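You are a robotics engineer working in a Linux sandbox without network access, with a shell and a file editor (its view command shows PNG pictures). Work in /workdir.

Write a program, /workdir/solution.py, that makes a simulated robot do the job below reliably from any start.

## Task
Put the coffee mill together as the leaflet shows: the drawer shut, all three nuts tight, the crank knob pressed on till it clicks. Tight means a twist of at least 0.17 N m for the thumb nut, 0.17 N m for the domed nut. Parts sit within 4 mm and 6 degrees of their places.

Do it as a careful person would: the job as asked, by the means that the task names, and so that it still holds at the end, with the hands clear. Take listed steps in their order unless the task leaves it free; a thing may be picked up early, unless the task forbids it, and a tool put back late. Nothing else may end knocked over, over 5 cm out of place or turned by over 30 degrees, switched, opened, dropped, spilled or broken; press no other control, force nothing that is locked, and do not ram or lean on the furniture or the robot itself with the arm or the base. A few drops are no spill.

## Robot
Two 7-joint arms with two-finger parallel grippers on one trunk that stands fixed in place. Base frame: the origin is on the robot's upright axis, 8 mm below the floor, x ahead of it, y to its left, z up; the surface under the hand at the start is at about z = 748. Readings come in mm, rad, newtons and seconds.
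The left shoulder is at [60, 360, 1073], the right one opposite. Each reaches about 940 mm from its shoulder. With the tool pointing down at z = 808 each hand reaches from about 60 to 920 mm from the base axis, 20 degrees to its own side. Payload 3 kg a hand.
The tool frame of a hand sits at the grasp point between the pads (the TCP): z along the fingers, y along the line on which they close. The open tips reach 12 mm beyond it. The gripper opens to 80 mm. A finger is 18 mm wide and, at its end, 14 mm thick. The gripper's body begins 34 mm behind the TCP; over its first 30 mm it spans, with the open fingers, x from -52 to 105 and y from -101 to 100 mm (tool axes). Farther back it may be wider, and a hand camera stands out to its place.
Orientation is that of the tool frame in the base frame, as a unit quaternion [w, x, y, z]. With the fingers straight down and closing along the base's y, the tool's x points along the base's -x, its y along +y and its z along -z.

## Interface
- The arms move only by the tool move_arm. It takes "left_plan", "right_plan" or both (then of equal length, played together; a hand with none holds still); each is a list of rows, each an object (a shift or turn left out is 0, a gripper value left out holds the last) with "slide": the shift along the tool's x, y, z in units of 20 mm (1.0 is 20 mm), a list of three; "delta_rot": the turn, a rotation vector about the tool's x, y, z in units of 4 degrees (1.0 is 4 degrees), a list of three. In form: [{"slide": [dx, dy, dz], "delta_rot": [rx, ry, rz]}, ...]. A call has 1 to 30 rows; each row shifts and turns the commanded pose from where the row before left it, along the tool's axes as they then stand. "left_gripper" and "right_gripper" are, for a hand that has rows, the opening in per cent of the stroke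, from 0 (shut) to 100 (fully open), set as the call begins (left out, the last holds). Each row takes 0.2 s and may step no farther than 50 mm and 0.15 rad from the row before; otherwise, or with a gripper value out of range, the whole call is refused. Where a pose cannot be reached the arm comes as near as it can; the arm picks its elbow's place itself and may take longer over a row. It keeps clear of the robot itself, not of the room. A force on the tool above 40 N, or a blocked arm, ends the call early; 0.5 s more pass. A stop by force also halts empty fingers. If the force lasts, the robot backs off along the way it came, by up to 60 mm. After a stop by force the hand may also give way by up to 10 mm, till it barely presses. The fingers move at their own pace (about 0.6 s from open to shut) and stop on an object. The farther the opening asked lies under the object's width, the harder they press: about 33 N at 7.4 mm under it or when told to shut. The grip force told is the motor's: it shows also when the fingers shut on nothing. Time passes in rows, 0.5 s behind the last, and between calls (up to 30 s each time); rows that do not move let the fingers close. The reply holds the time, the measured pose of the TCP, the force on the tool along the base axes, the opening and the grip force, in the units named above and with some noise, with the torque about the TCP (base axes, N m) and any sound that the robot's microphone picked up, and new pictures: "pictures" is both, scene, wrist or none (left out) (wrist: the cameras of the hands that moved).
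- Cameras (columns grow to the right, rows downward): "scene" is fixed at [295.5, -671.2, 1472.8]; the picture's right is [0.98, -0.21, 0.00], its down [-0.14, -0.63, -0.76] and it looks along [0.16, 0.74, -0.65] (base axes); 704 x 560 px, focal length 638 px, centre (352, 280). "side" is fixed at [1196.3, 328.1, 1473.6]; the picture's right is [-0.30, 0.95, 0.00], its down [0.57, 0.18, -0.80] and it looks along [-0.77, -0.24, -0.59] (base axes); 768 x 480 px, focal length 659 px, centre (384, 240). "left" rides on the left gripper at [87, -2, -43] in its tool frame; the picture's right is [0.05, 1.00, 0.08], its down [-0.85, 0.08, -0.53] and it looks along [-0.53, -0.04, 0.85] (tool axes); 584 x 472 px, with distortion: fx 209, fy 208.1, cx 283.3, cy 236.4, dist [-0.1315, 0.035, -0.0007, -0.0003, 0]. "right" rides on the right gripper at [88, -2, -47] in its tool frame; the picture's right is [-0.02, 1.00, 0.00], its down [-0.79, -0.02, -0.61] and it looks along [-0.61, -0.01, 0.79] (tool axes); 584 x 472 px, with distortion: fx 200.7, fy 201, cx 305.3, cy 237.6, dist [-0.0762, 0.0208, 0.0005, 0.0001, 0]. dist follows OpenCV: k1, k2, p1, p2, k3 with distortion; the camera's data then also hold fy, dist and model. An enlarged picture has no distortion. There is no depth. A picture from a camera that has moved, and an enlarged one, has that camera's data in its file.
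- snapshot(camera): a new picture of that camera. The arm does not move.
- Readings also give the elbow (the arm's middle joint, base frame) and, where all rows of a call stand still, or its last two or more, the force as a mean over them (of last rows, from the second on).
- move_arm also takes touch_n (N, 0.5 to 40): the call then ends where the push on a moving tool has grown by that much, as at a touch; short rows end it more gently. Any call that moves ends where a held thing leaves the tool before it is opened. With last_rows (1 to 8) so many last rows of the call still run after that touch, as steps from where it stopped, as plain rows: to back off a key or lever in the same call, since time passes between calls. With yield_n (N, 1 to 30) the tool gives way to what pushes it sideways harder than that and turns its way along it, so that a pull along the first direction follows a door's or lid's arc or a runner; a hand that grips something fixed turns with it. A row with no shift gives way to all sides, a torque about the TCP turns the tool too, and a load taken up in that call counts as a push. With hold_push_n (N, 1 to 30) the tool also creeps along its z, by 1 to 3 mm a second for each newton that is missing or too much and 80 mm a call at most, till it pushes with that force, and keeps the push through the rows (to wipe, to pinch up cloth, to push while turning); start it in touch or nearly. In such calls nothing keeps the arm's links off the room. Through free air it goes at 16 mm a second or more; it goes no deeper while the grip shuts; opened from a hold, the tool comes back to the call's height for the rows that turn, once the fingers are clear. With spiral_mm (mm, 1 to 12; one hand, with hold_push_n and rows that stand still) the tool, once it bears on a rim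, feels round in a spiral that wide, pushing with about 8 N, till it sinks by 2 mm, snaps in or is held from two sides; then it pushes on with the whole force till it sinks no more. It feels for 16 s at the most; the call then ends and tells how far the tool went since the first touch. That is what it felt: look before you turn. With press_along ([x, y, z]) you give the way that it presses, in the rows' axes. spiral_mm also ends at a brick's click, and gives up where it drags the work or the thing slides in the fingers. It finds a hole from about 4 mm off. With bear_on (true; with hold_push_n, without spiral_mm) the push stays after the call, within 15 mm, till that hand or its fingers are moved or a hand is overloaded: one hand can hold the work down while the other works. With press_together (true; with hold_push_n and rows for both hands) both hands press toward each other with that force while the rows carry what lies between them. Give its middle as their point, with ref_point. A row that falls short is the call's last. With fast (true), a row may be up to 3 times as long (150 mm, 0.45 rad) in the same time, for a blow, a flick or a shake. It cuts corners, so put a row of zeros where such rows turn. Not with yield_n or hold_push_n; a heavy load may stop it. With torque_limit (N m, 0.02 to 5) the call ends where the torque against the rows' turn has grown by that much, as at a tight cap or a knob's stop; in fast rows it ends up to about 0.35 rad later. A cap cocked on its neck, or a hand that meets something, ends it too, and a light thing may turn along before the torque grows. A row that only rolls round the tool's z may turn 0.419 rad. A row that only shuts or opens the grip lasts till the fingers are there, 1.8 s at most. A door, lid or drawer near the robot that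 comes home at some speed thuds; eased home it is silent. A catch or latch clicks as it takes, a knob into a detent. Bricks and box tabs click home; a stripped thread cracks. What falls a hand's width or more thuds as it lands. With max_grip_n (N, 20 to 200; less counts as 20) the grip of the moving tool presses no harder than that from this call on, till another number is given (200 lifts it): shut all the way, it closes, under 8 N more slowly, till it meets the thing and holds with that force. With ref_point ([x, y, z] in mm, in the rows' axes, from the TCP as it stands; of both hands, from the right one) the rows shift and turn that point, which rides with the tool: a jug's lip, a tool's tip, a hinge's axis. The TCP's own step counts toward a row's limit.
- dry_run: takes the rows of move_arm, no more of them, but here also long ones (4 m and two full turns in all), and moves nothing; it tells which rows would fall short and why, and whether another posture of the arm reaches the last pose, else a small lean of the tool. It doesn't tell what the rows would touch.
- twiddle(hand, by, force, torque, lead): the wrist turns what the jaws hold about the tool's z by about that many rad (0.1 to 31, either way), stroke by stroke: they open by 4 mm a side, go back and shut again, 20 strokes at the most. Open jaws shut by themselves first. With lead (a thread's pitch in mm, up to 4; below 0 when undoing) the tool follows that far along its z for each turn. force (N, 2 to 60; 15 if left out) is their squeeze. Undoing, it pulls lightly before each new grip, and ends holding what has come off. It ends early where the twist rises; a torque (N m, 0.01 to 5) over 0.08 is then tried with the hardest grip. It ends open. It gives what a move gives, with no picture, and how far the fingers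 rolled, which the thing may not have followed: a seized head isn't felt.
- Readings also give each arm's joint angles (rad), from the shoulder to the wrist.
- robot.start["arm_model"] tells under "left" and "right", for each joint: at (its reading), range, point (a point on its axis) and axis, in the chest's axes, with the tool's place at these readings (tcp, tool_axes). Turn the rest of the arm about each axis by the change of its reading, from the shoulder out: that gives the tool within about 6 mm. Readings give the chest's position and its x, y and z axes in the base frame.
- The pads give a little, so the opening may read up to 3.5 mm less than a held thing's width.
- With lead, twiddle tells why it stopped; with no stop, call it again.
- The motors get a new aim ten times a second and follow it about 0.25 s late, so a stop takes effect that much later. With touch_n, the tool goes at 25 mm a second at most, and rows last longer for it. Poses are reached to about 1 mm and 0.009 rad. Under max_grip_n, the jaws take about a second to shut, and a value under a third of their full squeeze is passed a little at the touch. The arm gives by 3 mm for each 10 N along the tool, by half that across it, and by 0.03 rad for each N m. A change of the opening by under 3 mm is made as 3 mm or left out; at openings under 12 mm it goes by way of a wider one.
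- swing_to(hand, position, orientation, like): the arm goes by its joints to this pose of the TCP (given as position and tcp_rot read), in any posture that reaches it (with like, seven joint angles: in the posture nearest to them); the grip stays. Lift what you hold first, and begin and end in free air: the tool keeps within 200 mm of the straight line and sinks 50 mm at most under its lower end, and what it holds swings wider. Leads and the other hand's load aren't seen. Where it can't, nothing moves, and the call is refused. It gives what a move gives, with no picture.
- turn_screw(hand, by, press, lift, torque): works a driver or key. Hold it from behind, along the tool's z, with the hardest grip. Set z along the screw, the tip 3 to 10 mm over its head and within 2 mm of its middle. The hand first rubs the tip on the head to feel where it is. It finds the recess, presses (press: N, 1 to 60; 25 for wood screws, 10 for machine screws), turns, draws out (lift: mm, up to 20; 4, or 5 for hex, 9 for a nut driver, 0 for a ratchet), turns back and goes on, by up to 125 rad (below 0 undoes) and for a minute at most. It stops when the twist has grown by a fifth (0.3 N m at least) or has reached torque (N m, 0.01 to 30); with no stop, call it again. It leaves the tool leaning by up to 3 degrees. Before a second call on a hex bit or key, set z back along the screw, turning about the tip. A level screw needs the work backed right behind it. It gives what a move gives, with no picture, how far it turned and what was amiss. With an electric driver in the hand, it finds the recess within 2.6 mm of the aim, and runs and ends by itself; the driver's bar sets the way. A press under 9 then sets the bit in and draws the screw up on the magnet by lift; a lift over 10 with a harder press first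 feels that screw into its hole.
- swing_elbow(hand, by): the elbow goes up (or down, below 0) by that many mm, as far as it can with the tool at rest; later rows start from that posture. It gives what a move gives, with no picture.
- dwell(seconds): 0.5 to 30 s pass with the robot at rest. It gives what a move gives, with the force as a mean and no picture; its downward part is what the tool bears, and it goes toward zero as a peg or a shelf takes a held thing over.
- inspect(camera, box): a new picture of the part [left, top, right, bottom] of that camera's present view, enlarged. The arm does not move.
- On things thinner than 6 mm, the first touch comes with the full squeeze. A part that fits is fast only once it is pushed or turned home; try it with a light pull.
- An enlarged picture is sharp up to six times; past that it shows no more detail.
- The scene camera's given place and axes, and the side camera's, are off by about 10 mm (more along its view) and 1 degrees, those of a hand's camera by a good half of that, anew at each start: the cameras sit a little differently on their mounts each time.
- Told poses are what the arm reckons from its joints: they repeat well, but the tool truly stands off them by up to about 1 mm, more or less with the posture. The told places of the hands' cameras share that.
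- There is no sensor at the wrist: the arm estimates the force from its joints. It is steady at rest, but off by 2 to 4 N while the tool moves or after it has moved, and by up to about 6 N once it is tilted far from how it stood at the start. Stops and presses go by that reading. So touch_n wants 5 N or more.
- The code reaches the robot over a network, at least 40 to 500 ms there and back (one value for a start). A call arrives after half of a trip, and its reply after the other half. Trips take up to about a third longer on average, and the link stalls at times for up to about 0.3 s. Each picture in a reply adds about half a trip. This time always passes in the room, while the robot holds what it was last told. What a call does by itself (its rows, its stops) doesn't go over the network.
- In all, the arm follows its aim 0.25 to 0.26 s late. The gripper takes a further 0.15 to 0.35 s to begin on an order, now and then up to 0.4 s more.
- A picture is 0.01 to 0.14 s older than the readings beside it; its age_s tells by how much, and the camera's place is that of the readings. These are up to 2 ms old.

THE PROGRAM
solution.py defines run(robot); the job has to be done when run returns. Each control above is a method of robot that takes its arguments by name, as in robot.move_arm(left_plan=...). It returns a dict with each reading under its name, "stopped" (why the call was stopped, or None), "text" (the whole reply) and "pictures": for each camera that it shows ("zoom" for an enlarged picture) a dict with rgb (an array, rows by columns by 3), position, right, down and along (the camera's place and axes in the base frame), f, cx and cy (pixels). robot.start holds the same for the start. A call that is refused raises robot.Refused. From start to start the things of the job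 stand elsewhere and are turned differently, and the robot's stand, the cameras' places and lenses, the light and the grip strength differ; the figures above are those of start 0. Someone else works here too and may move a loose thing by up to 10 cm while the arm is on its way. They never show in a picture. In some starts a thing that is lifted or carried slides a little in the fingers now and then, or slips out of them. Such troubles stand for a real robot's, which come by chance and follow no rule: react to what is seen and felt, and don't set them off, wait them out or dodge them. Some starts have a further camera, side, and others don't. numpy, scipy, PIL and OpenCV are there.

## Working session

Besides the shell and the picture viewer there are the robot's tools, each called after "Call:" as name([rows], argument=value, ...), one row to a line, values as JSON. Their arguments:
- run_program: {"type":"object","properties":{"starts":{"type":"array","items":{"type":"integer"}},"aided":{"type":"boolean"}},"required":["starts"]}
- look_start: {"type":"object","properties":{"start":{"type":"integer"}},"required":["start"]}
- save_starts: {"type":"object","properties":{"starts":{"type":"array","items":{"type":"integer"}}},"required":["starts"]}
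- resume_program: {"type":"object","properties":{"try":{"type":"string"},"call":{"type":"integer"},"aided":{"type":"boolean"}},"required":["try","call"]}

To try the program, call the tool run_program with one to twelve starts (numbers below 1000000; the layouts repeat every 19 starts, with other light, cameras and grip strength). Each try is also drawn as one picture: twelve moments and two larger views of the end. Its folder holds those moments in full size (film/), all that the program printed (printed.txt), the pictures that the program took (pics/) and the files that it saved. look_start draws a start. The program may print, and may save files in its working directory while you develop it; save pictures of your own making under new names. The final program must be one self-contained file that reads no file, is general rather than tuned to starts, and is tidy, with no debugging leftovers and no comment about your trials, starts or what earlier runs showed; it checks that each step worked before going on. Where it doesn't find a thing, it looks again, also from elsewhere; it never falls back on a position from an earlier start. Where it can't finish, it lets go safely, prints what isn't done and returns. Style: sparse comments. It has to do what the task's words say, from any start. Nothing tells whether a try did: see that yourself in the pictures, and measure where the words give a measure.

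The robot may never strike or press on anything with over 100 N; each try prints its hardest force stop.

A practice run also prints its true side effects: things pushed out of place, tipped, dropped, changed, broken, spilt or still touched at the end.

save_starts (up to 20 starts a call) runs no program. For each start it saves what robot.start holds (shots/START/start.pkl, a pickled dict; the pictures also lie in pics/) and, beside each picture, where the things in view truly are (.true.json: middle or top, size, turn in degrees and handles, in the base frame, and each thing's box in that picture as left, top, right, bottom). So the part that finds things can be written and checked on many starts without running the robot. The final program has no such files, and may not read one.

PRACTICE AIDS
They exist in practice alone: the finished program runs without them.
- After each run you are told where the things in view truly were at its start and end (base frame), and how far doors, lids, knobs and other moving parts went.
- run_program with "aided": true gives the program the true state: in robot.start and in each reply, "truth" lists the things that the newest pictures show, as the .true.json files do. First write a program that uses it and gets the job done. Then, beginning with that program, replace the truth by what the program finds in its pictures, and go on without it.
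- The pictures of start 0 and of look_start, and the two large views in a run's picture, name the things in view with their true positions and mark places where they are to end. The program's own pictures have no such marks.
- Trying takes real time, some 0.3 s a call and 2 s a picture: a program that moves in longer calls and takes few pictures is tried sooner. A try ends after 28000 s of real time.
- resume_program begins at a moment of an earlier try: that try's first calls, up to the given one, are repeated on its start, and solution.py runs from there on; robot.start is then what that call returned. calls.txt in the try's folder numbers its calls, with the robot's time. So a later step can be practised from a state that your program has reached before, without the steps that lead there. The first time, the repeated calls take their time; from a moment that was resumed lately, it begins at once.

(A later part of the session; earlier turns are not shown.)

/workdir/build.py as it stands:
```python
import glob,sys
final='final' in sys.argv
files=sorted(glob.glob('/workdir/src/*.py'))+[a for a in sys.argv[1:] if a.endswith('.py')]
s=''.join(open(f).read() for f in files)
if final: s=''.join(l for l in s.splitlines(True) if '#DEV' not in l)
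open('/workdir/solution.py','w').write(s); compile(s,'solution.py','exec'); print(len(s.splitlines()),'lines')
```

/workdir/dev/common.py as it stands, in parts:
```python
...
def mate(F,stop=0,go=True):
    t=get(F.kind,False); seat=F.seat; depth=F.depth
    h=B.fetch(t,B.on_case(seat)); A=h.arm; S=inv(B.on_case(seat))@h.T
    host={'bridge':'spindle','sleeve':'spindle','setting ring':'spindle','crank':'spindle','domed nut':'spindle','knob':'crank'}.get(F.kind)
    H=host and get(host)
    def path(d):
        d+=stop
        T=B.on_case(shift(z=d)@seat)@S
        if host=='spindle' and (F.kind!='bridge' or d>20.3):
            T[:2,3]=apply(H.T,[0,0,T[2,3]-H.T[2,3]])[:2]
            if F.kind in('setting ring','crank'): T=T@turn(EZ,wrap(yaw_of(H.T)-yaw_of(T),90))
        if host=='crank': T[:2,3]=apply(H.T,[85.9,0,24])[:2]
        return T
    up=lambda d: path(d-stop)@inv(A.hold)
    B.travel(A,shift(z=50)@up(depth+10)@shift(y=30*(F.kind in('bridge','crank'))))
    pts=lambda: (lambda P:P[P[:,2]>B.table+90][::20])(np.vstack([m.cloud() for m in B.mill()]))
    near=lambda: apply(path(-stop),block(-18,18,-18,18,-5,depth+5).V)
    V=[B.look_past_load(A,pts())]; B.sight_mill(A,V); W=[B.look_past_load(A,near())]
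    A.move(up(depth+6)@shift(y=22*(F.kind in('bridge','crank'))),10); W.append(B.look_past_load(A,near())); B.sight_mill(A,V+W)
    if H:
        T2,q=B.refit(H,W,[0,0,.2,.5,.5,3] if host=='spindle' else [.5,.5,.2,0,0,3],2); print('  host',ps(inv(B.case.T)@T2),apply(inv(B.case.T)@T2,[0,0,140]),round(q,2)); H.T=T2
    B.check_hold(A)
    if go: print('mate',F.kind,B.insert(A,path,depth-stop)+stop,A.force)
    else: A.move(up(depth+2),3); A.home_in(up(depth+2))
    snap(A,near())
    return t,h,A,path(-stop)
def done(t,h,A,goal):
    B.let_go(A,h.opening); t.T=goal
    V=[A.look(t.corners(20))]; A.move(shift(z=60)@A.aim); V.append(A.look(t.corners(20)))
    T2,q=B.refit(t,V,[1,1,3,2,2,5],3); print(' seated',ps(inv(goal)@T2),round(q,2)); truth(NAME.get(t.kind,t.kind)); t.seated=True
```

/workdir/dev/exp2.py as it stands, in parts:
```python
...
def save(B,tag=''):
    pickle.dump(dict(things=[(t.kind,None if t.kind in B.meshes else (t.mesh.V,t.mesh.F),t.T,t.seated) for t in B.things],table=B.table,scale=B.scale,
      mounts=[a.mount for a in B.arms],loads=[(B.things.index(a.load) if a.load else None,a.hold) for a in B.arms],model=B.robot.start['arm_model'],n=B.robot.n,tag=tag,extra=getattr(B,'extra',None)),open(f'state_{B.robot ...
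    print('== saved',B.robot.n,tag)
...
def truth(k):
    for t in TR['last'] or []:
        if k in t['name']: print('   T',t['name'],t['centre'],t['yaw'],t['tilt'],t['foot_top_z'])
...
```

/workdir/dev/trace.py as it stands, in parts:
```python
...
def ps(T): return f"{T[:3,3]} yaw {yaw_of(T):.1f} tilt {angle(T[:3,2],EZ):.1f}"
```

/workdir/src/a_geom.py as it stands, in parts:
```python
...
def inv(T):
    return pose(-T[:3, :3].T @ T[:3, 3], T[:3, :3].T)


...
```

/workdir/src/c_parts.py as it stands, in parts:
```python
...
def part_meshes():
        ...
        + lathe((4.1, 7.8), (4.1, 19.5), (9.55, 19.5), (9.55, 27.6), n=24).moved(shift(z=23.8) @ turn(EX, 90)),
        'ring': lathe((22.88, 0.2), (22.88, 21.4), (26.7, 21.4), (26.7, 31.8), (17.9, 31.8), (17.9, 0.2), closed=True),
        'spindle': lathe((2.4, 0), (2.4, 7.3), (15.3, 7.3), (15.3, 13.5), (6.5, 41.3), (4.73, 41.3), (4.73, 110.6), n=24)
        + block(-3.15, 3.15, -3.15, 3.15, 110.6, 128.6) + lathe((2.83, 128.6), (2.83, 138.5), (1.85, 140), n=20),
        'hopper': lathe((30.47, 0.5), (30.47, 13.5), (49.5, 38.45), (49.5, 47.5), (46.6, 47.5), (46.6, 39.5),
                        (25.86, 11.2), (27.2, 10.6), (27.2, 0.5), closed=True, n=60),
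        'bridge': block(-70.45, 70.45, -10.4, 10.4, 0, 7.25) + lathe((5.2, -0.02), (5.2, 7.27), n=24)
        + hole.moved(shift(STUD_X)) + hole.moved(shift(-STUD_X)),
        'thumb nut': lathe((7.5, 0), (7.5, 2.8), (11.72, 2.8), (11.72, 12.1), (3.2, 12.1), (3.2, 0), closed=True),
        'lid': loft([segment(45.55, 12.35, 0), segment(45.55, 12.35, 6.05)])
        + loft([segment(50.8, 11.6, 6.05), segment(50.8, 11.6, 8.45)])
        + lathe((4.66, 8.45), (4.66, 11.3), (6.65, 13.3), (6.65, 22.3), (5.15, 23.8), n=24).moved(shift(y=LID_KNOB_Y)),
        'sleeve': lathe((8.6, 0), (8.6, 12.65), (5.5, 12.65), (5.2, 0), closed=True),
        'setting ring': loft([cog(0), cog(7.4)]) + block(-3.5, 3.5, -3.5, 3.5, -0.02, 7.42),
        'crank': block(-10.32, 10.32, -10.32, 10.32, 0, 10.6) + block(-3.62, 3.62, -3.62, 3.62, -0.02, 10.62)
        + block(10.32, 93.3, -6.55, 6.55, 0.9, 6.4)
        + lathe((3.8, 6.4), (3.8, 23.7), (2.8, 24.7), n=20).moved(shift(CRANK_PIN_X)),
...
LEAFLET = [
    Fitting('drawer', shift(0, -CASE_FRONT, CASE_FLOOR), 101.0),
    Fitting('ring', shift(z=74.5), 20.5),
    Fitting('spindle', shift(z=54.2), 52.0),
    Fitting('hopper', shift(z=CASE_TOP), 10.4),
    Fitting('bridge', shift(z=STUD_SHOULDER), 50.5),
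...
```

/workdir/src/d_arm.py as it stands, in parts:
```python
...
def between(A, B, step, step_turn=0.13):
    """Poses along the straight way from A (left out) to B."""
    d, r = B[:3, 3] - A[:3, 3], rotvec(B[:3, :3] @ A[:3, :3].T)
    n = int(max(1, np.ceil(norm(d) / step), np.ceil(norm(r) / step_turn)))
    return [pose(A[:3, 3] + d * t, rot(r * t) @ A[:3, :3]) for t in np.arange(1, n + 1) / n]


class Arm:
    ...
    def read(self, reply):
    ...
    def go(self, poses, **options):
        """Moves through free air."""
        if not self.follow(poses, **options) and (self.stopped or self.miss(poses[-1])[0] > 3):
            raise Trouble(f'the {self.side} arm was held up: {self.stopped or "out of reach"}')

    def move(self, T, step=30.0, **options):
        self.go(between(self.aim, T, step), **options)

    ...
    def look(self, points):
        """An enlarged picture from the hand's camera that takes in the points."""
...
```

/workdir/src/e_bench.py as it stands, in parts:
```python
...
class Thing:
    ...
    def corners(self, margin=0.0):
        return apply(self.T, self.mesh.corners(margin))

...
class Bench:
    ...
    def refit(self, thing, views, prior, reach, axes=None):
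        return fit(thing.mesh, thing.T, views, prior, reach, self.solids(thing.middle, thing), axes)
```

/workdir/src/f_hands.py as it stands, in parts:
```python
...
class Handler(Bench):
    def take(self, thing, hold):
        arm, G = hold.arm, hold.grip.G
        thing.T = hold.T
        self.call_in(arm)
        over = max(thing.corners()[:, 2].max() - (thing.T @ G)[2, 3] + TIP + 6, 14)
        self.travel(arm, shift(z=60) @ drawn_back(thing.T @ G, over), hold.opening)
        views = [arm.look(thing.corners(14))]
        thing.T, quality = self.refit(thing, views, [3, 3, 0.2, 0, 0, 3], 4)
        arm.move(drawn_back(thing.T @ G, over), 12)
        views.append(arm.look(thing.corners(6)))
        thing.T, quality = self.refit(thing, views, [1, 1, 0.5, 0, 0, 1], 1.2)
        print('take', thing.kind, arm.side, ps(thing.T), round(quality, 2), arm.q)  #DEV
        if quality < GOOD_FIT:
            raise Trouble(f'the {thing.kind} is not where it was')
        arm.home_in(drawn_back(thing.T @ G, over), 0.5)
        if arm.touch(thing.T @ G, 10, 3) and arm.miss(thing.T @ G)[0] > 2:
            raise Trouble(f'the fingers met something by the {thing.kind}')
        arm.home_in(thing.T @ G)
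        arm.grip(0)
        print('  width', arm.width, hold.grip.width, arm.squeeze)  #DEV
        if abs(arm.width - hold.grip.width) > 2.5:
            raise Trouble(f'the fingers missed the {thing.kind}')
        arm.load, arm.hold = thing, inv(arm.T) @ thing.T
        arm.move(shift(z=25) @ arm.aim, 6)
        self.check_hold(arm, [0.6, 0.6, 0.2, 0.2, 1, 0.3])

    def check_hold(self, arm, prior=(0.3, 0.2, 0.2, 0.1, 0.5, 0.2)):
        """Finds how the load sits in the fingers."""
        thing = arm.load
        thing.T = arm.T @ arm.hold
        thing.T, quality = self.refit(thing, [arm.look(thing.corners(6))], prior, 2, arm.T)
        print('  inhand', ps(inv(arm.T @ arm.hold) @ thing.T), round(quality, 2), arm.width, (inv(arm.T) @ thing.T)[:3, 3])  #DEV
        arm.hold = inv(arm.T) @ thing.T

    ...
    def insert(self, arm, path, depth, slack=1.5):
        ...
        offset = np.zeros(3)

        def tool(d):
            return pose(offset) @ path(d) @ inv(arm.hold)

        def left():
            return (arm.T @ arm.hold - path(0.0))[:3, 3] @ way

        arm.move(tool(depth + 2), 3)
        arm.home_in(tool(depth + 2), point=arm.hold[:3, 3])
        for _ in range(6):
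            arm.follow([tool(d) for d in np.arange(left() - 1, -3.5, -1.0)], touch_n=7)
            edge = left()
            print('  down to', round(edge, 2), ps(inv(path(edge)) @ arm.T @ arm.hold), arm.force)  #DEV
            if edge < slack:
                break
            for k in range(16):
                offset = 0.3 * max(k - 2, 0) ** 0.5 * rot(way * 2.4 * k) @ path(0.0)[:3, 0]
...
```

View /workdir/v/a.png

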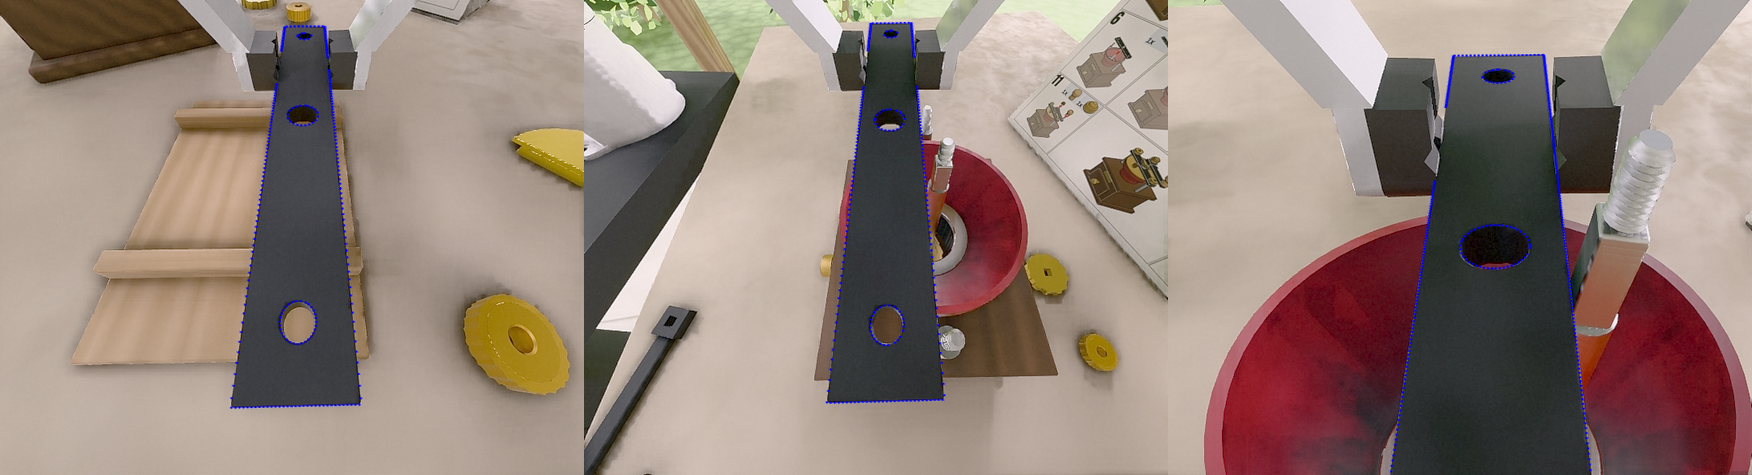

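```bash
cd /workdir && python3 - <<'E'
p='src/f_hands.py'; s=open(p).read()
s=s.replace("self.check_hold(arm, [0.6, 0.6, 0.2, 0.2, 1, 0.3])","self.check_hold(arm)").replace("(0.3, 0.2, 0.2, 0.1, 0.5, 0.2)","(1.5, 0.5, 1.5, 0.3, 4, 0.5)").replace("prior, 2, arm.T)","prior, 3, arm.T)")
s=s.replace("arm.width, (inv(arm.T) @ thing.T)[:3, 3])  #DEV","arm.width, (inv(arm.T) @ thing.T)[:3, 3], np.degrees((inv(arm.T) @ thing.T)[:2, 2]))  #DEV")
s=s.replace("        arm.move(tool(depth + 2), 3)\n","        arm.go(between(arm.aim, tool(depth + 7), 8) + between(tool(depth + 8), tool(depth + 2), 2))\n")
open(p,'w').write(s)
p='src/c_parts.py'; s=open(p).read()
s=s.replace("(11.72, 12.1), (3.2, 12.1), (3.2, 0), closed=True)","(11.72, 11.1), (10.3, 12.4), (3.2, 12.4), (3.2, 0),\n                           closed=True)")
open(p,'w').write(s)
E
python3 build.py dev/trace.py dev/exp2.py; sed -i 's/up(depth+6)/up(depth+10)/' dev/common.py
cat > dev/steps.py <<'E'
RES='010_start0/state_162'; exec(open('/workdir/dev/common.py').read())
r=mate(LEAFLET[4]); done(*r); save(B,4)
t,h,A,goal=mate(LEAFLET[5],stop=7); save(B,4)
for by in (6.3,12.6,31):
    r=robot.twiddle(hand=A.side,by=by,lead=1.25,torque=.25); A.read(r); print(ps(inv(goal)@A.T@A.hold),A.width,A.force,A.torque)
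    t.T=goal.copy(); t.T[2,3]=(A.T@A.hold)[2,3]; T2,q=B.refit(t,[A.look(t.corners(12))],[.2,.2,3,0,0,0],3); print('  nut',ps(inv(goal)@T2),q); truth('thumb'); truth('case')
E
```

```text
1028 lines
```

Call:
resume_program(try="010_start0", call=162, aided=true)

```text
start 0: the program ran to its end; ended at 641 s after 161 calls; force stops 0; side effects: the hand isn't clear of wj mill nut; picture: runs/018_start0/film.png
truly, at the start (base frame, mm): mill case middle [518.0, 129.0, 829.0], turned -87.0 degrees; grounds drawer middle [349.0, 480.0, 771.0], turned 56.0 degrees; burr ring middle [494.0, 494.0, 764.0], turned -21.0 degrees; burr spindle middle [474.0, 357.0, 818.0], turned 75.0 degrees; bean hopper middle [331.0, 234.0, 771.0], turned -78.0 degrees; bridge bar middle [586.0, -109.0, 765.0], turned -116.0 degrees; half lid middle [371.0, -138.0, 760.0], turned -104.0 degrees; half lid middle [730.0, -178.0, 760.0], turned -74.0 degrees; spacer sleeve middle [336.0, -11.0, 754.0], turned 142.0 degrees; setting ring middle [647.0, 134.0, 752.0], turned -1.0 degrees; crank arm middle [301.0, 41.0, 760.0], turned -98.0 degrees; thumb nut middle [667.0, 73.0, 754.0], turned 68.0 degrees; thumb nut middle [616.0, -193.0, 754.0], turned 39.0 degrees; domed nut middle [665.0, -218.0, 757.0], turned 74.0 degrees; crank knob middle [476.0, -273.0, 762.0], turned -137.0 degrees; parts rest middle [563.0, -98.0, 754.0], turned -116.0 degrees
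truly, at the end (base frame, mm): mill case middle [521.0, 128.0, 829.0], turned -87.0 degrees; grounds drawer middle [499.0, 128.0, 783.0], turned -87.0 degrees; burr ring middle [521.0, 128.0, 838.0], turned -48.0 degrees; burr spindle middle [521.0, 128.0, 872.0], turned 3.0 degrees; bean hopper middle [520.0, 128.0, 867.0], turned -104.0 degrees; bridge bar middle [521.0, 128.0, 895.0], turned -87.0 degrees; half lid middle [371.0, -138.0, 760.0], turned -104.0 degrees; half lid middle [730.0, -178.0, 760.0], turned -74.0 degrees; spacer sleeve middle [336.0, -11.0, 754.0], turned 142.0 degrees; setting ring middle [647.0, 134.0, 752.0], turned -1.0 degrees; crank arm middle [301.0, 41.0, 760.0], turned -98.0 degrees; thumb nut middle [667.0, 73.0, 754.0], turned 68.0 degrees; thumb nut middle [523.0, 69.0, 906.0], turned 18.0 degrees; domed nut middle [665.0, -218.0, 757.0], turned 74.0 degrees; crank knob middle [476.0, -273.0, 762.0], turned -137.0 degrees; parts rest middle [563.0, -98.0, 754.0], turned -116.0 degrees
lt 0.0 0.5 [ 0.2   0.59  0.08  2.08 -0.1   0.47 -1.48]
  width 21.8 22.6 33.5
  inhand [ 1.92 -0.27 -0.51] yaw 0.0 tilt 3.1 0.53 21.8 [-1.89  0.24 15.83] [ 3.3  -0.22]
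  mill [-0.02 -0.89  0.37] yaw 0.5 tilt 0.0 0.6
  mill [ 0.48 -0.38  0.31] yaw 0.5 tilt 0.0 0.62
  inhand [0.04 0.27 0.  ] yaw -0.0 tilt 0.4 0.53 21.8 [-1.93  0.51 15.82] [ 3.74 -0.22]
  down to 4.42 [ 0.01 -0.2   0.  ] yaw -0.1 tilt 0.0 [-1.4  1.7  0. ]
    peck 0 -0.2 [0.16 0.27 0.  ] yaw -0.1 tilt 0.1 [-2.1 -1.2  3.3]
    peck 1 -0.0 [-0.25  0.1   0.  ] yaw -0.1 tilt 0.1 [-0.8  1.4  2.9]
    peck 2 0.3 [ 0.06 -0.9   0.  ] yaw -0.1 tilt 0.0 [-1.3 -0.2  2.9]
    peck 3 0.1 [0.47 0.35 0.  ] yaw -0.1 tilt 0.1 [-0.6 -1.   3.9]
    peck 4 0.2 [-0.02 -0.6   0.  ] yaw -0.1 tilt 0.0 [-1.8 -0.8  3.7]
    peck 5 0.2 [0.26 0.26 0.  ] yaw -0.1 tilt 0.1 [-1.7 -0.5  2.7]
    peck 6 0.3 [-0.14  0.3   0.  ] yaw 0.4 tilt 0.1 [-1.3  1.5  3.9]
    peck 7 0.1 [-0.3  -0.59  0.  ] yaw 0.4 tilt 0.1 [-0.9  0.1  2.1]
    peck 8 0.2 [-0.02  0.58  0.  ] yaw -0.1 tilt 0.1 [-0.9 -0.8  2.8]
    peck 9 0.1 [-0.55  0.02  0.  ] yaw -0.1 tilt 0.1 [-2.5  0.1  4.5]
    peck 10 0.3 [ 0.44 -0.05  0.  ] yaw -0.1 tilt 0.1 [-2.1  1.2  3.4]
    peck 11 2.81 [1.12 0.28 0.  ] yaw 0.4 tilt 0.6 [ 1.6  4.5 -1.4]
  down to -0.68 [ 1.31  0.12 -0.  ] yaw 0.6 tilt 0.4 [0.4 2.3 4.8]
mate thumb nut 6.316970954335922 [0.4 2.3 4.8]
== saved 317 4
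   > 514.5 right fingers rolled: 6.283 | strokes: 3
[-2.42 -0.8   4.48] yaw -179.8 tilt 7.5 34.8 [-0.9  1.9  0.1] [-0.2  -0.16 -0.18]
  nut [-0.01 -0.35  6.8 ] yaw -0.0 tilt 0.0 0.5251086479836181
   T thumb nut [667.0, 73.0, 754.0] 68.0 0 [748.0, 761.0]
   T thumb nut [523.0, 70.0, 911.0] 22.0 0 [904.0, 917.0]
   T mill case [520.0, 129.0, 829.0] -88.0 0 [748.0, 910.0]
   > 575.0 right fingers rolled: 12.601 | strokes: 6
[ 0.67 -0.75  2.72] yaw -2.1 tilt 0.6 34.8 [-0.7  2.3 -0.7] [-0.31 -0.09 -0.02]
  nut [ 0.07 -0.31  4.01] yaw -0.0 tilt 0.0 0.5536022017785905
   T thumb nut [667.0, 73.0, 754.0] 68.0 0 [748.0, 761.0]
   T thumb nut [523.0, 69.0, 909.0] 19.0 0 [902.0, 915.0]
   T mill case [521.0, 129.0, 829.0] -87.0 0 [748.0, 910.0]
   > 640.5 right fingers rolled: 18.85 | strokes: 7
[-2.51 -1.49  0.56] yaw 176.8 tilt 7.2 34.8 [-0.6  0.6 -0.3] [-0.13  0.   -0.06]
  nut [-0.01  0.    0.7 ] yaw -0.0 tilt 0.0 0.40954561354147506
   T thumb nut [667.0, 73.0, 754.0] 68.0 0 [748.0, 761.0]
   T thumb nut [523.0, 69.0, 906.0] 18.0 0 [900.0, 912.0]
   T mill case [521.0, 128.0, 829.0] -87.0 0 [748.0, 910.0]
```

```bash
cd /workdir && cut -c1-300 $(ls -d runs/0* | tail -1)/printed.txt | head -30
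```

```text
   > 278.0 left 2.18 times; it has an f, cx and cy of its own
   > 278.0 right 2.18 times; it has an f, cx and cy of its own
take bridge right [ 585.68 -108.97  761.3 ] yaw 63.7 tilt 0.0 0.77 [ 0.47  0.62  0.    1.99 -0.01  0.55 -0.63]
  width 20.3 20.7 33.1
  inhand [-0.34  0.22 -0.12] yaw 0.1 tilt 0.1 0.76 20.3 [27.12  0.47 13.48] [0.3 0.1]
  mill [-0.27 -0.05 -0.33] yaw 0.2 tilt 0.0 0.68
  mill [-0.17  0.28 -0.64] yaw -0.0 tilt 0.0 0.62
  host [ 0.    0.   53.75] yaw 1.5 tilt 0.1 [  0.03   0.13 193.75] 0.68
  inhand [ 0.76 -0.19 -3.  ] yaw 0.3 tilt 4.7 0.76 20.3 [26.34  0.28 16.48] [4.96 0.1 ]
  down to 22.54 [ 0.18 -0.29 -0.  ] yaw 0.1 tilt 0.2 [-1.   1.2 -2.1]
    peck 0 0.16 [ 0.45 -0.32 -0.  ] yaw -0.5 tilt 0.2 [-0.7  0.2  1. ]
    peck 1 0.36 [ 0.19  0.28 -0.  ] yaw 0.1 tilt 0.3 [-1.3  0.8  2.1]
    peck 2 0.26 [ 0.3   0.52 -0.  ] yaw 0.1 tilt 0.2 [-1.5  0.5  2.9]
    peck 3 0.46 [ 0.29  0.42 -0.  ] yaw 0.1 tilt 0.2 [-0.4 -0.4  2.5]
    peck 4 0.26 [-0.33  0.05 -0.  ] yaw 0.1 tilt 0.2 [-0.7  0.4  1.8]
    peck 5 0.36 [ 0.77 -0.11 -0.  ] yaw 0.1 tilt 0.2 [-0.5  0.1  1.6]
    peck 6 0.32 [ 0.71  1.15 -0.  ] yaw -0.0 tilt 0.3 [-0.6 -1.   1.9]
    peck 7 0.06 [ 0.12 -1.12 -0.  ] yaw 0.1 tilt 0.3 [-1.7 -0.2  2.4]
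    peck 8 0.36 [ 1.26 -0.27 -0.  ] yaw 0.1 tilt 0.3 [-2.4  0.3  2. ]
    peck 9 0.14 [-0.98  0.22 -0.  ] yaw -0.0 tilt 0.6 [0.1 1.2 2.6]
    peck 10 0.48 [ 0.08 -1.   -0.  ] yaw 0.1 tilt 0.1 [-1.   1.5  3.1]
    peck 11 0.58 [ 0.38  1.14 -0.  ] yaw -0.4 tilt 0.4 [-1.4  3.5  0.4]
    peck 12 0.08 [-0.92 -1.09 -0.  ] yaw 0.1 tilt 0.1 [-1.9  1.5  2.9]
    peck 13 0.22 [ 1.03 -0.5  -0.  ] yaw 0.1 tilt 0.2 [-0.9 -0.7  2.1]
    peck 14 0.38 [-0.82  1.2  -0.  ] yaw -0.3 tilt 0.1 [-1.   0.8  0.4]
    peck 15 0.5 [-0.29 -1.67 -0.  ] yaw 0.1 tilt 0.2 [-1.8 -0.3  1. ]
mate bridge 22.03652683852688 [-1.8 -0.3  1. ]
 seated [-0.14  0.4   1.23] yaw 0.1 tilt 0.1 0.75
   T bridge bar [520.0, 129.0, 895.0] -87.0 0 [891.0, 899.0]
== saved 245 4
```

```bash
cd /workdir && ls && wc -l src/* dev/* && cat build.py && cat src/a_geom.py
```

```text
__pycache__
build.py
dev
lib0.py
pics
runs
shots
solution.py
src
start0
v
  157 src/a_geom.py
  186 src/b_vision.py
  112 src/c_parts.py
  215 src/d_arm.py
  137 src/e_bench.py
  161 src/f_hands.py
   23 dev/case0.pkl
   38 dev/common.py
   55 dev/exp1.py
   35 dev/exp2.py
   17 dev/lay.py
   16 dev/layouts.py
   12 dev/mont.py
   10 dev/off.py
   58 dev/shape.py
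   56 dev/shape2.py
    6 dev/steps.py
   40 dev/steps_a.py
   14 dev/t.py
    9 dev/t2.py
   25 dev/trace.py
   18 dev/tri.py
 1400 total
import glob,sys
final='final' in sys.argv
files=sorted(glob.glob('/workdir/src/*.py'))+[a for a in sys.argv[1:] if a.endswith('.py')]
s=''.join(open(f).read() for f in files)
if final: s=''.join(l for l in s.splitlines(True) if '#DEV' not in l)
open('/workdir/solution.py','w').write(s); compile(s,'solution.py','exec'); print(len(s.splitlines()),'lines')
from collections import namedtuple

import cv2
import numpy as np
from scipy.spatial import cKDTree
from scipy.spatial.transform import Rotation

EX, EY, EZ = np.eye(3)
norm = np.linalg.norm


# ---------------------------------------------------------------- poses

def rot(vector):
    return cv2.Rodrigues(np.asarray(vector, float))[0]


def rotvec(R):
    return Rotation.from_matrix(R[:3, :3]).as_rotvec()


def pose(p=(0, 0, 0), R=None):
    T = np.eye(4)
    T[:3, 3] = p
    if R is not None:
        T[:3, :3] = R[:3, :3]
    return T


def shift(x=0.0, y=0.0, z=0.0):
    return pose((x, y, z))


def turn(axis, degrees):
    return pose(R=rot(np.asarray(axis) * np.radians(degrees)))


def inv(T):
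    return pose(-T[:3, :3].T @ T[:3, 3], T[:3, :3].T)


def apply(T, points):
    return np.asarray(points, float) @ T[:3, :3].T + T[:3, 3]


def unit(v):
    return v / np.maximum(norm(v, axis=-1, keepdims=True), 1e-12)


def wrap(degrees, period=360.0):
    return (degrees + period / 2) % period - period / 2


def yaw_of(T):
    return np.degrees(np.arctan2(T[1, 0], T[0, 0]))


def angle(a, b):
    return np.degrees(np.arccos(np.clip(unit(a) @ unit(b), -1, 1)))


def nudge(T, d):
    """T shifted by d[:3] and turned about its own origin by d[3:] (degrees), in base axes."""
    return pose(T[:3, 3] + d[:3], rot(np.radians(d[3:6])) @ T[:3, :3])


# ---------------------------------------------------------------- meshes

class Mesh:
    """Triangles, and the edges between them that can show in a picture."""

    def __init__(self, vertices, triangles):
        self.V, self.F = np.asarray(vertices, float), np.asarray(triangles, int)
        self._edges = self._cloud = None

    def __add__(self, other):
        return Mesh(np.vstack([self.V, other.V]), np.vstack([self.F, other.F + len(self.V)]))

    def moved(self, T):
        return Mesh(apply(T, self.V), self.F)

    def scaled(self, factor):
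        return Mesh(self.V * factor, self.F)

    def corners(self, margin=0.0):
        lo, hi = self.V.min(0) - margin, self.V.max(0) + margin
        return block(lo[0], hi[0], lo[1], hi[1], lo[2], hi[2]).V

    def cloud(self):
        """Points spread over the surface."""
        if self._cloud is None:
            spacing = np.clip(np.ptp(self.V, axis=0).max() / 32, 3.0, 12.0)
            points = [self.V]
            for a, b, c in self.V[self.F]:
                n = int(max(norm(b - a), norm(c - a), norm(c - b)) / spacing) + 1
                i, j = np.triu_indices(n + 1)
                points.append(a + np.outer(i / n, b - a) + np.outer((j - i) / n, c - a))
            points = np.vstack(points)
            self._cloud = points[np.unique(np.round(points / spacing), axis=0, return_index=True)[1]]
        return self._cloud

    def edges(self):
        if self._edges is None:
            a, b, c = self.V[self.F].transpose(1, 0, 2)
            normals = unit(np.cross(b - a, c - a))
            pairs = np.sort(np.vstack([self.F[:, [0, 1]], self.F[:, [1, 2]], self.F[:, [2, 0]]]), axis=1)
            order = np.lexsort(pairs.T)
            pairs, face = pairs[order], order % len(self.F)
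            twin = np.flatnonzero((pairs[1:] == pairs[:-1]).all(1))
            n1, n2 = normals[face[twin]], normals[face[twin + 1]]
            bend = (n1 * n2).sum(1)
            keep = bend < 0.99999
            self._edges = pairs[twin][keep], n1[keep], n2[keep], bend[keep] < 0.6
        return self._edges


def loft(rings, closed=False):
    """A solid through rings of equally many points; a closed one has a bore instead of caps."""
    n, k = len(rings[0]), len(rings)
    i = np.arange(n)
    j = (i + 1) % n
    V, F = list(rings), []
    for lo in range(k if closed else k - 1):
        a, b = lo * n, (lo + 1) % k * n
        F += [np.c_[a + i, a + j, b + j], np.c_[a + i, b + j, b + i]]
    if not closed:
        V += [rings[0].mean(0)[None], rings[-1].mean(0)[None]]
        F += [np.c_[0 * i + k * n, j, i], np.c_[0 * i + k * n + 1, (k - 1) * n + i, (k - 1) * n + j]]
    return Mesh(np.vstack(V), np.vstack(F))


def circle(r, z, n=36, phase=0.0):
    a = (np.arange(n) + phase) * 2 * np.pi / n
    return np.c_[r * np.cos(a), r * np.sin(a), np.full(n, float(z))]


def lathe(*profile, closed=False, n=36):
    return loft([circle(r, z, n) for r, z in profile], closed)


def oblong(x0, x1, y0, y1, z):
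    return np.array([[x1, y1, z], [x0, y1, z], [x0, y0, z], [x1, y0, z]], float)


def block(x0, x1, y0, y1, z0, z1):
    return loft([oblong(x0, x1, y0, y1, z0), oblong(x0, x1, y0, y1, z1)])


def frame(a, b, z, n=32):
    """n points round a rectangle of half sizes a and b, in step with those of a circle."""
    p = circle(1.0, z, n)
    p[:, :2] *= [a, b] / np.abs(p[:, :2]).max(1, keepdims=True)
    return p


def holed_plate(a, b, r, z0, z1):
    return loft([frame(a, b, z0), frame(a, b, z1), circle(r, z1, 32), circle(r, z0, 32)], closed=True)
```

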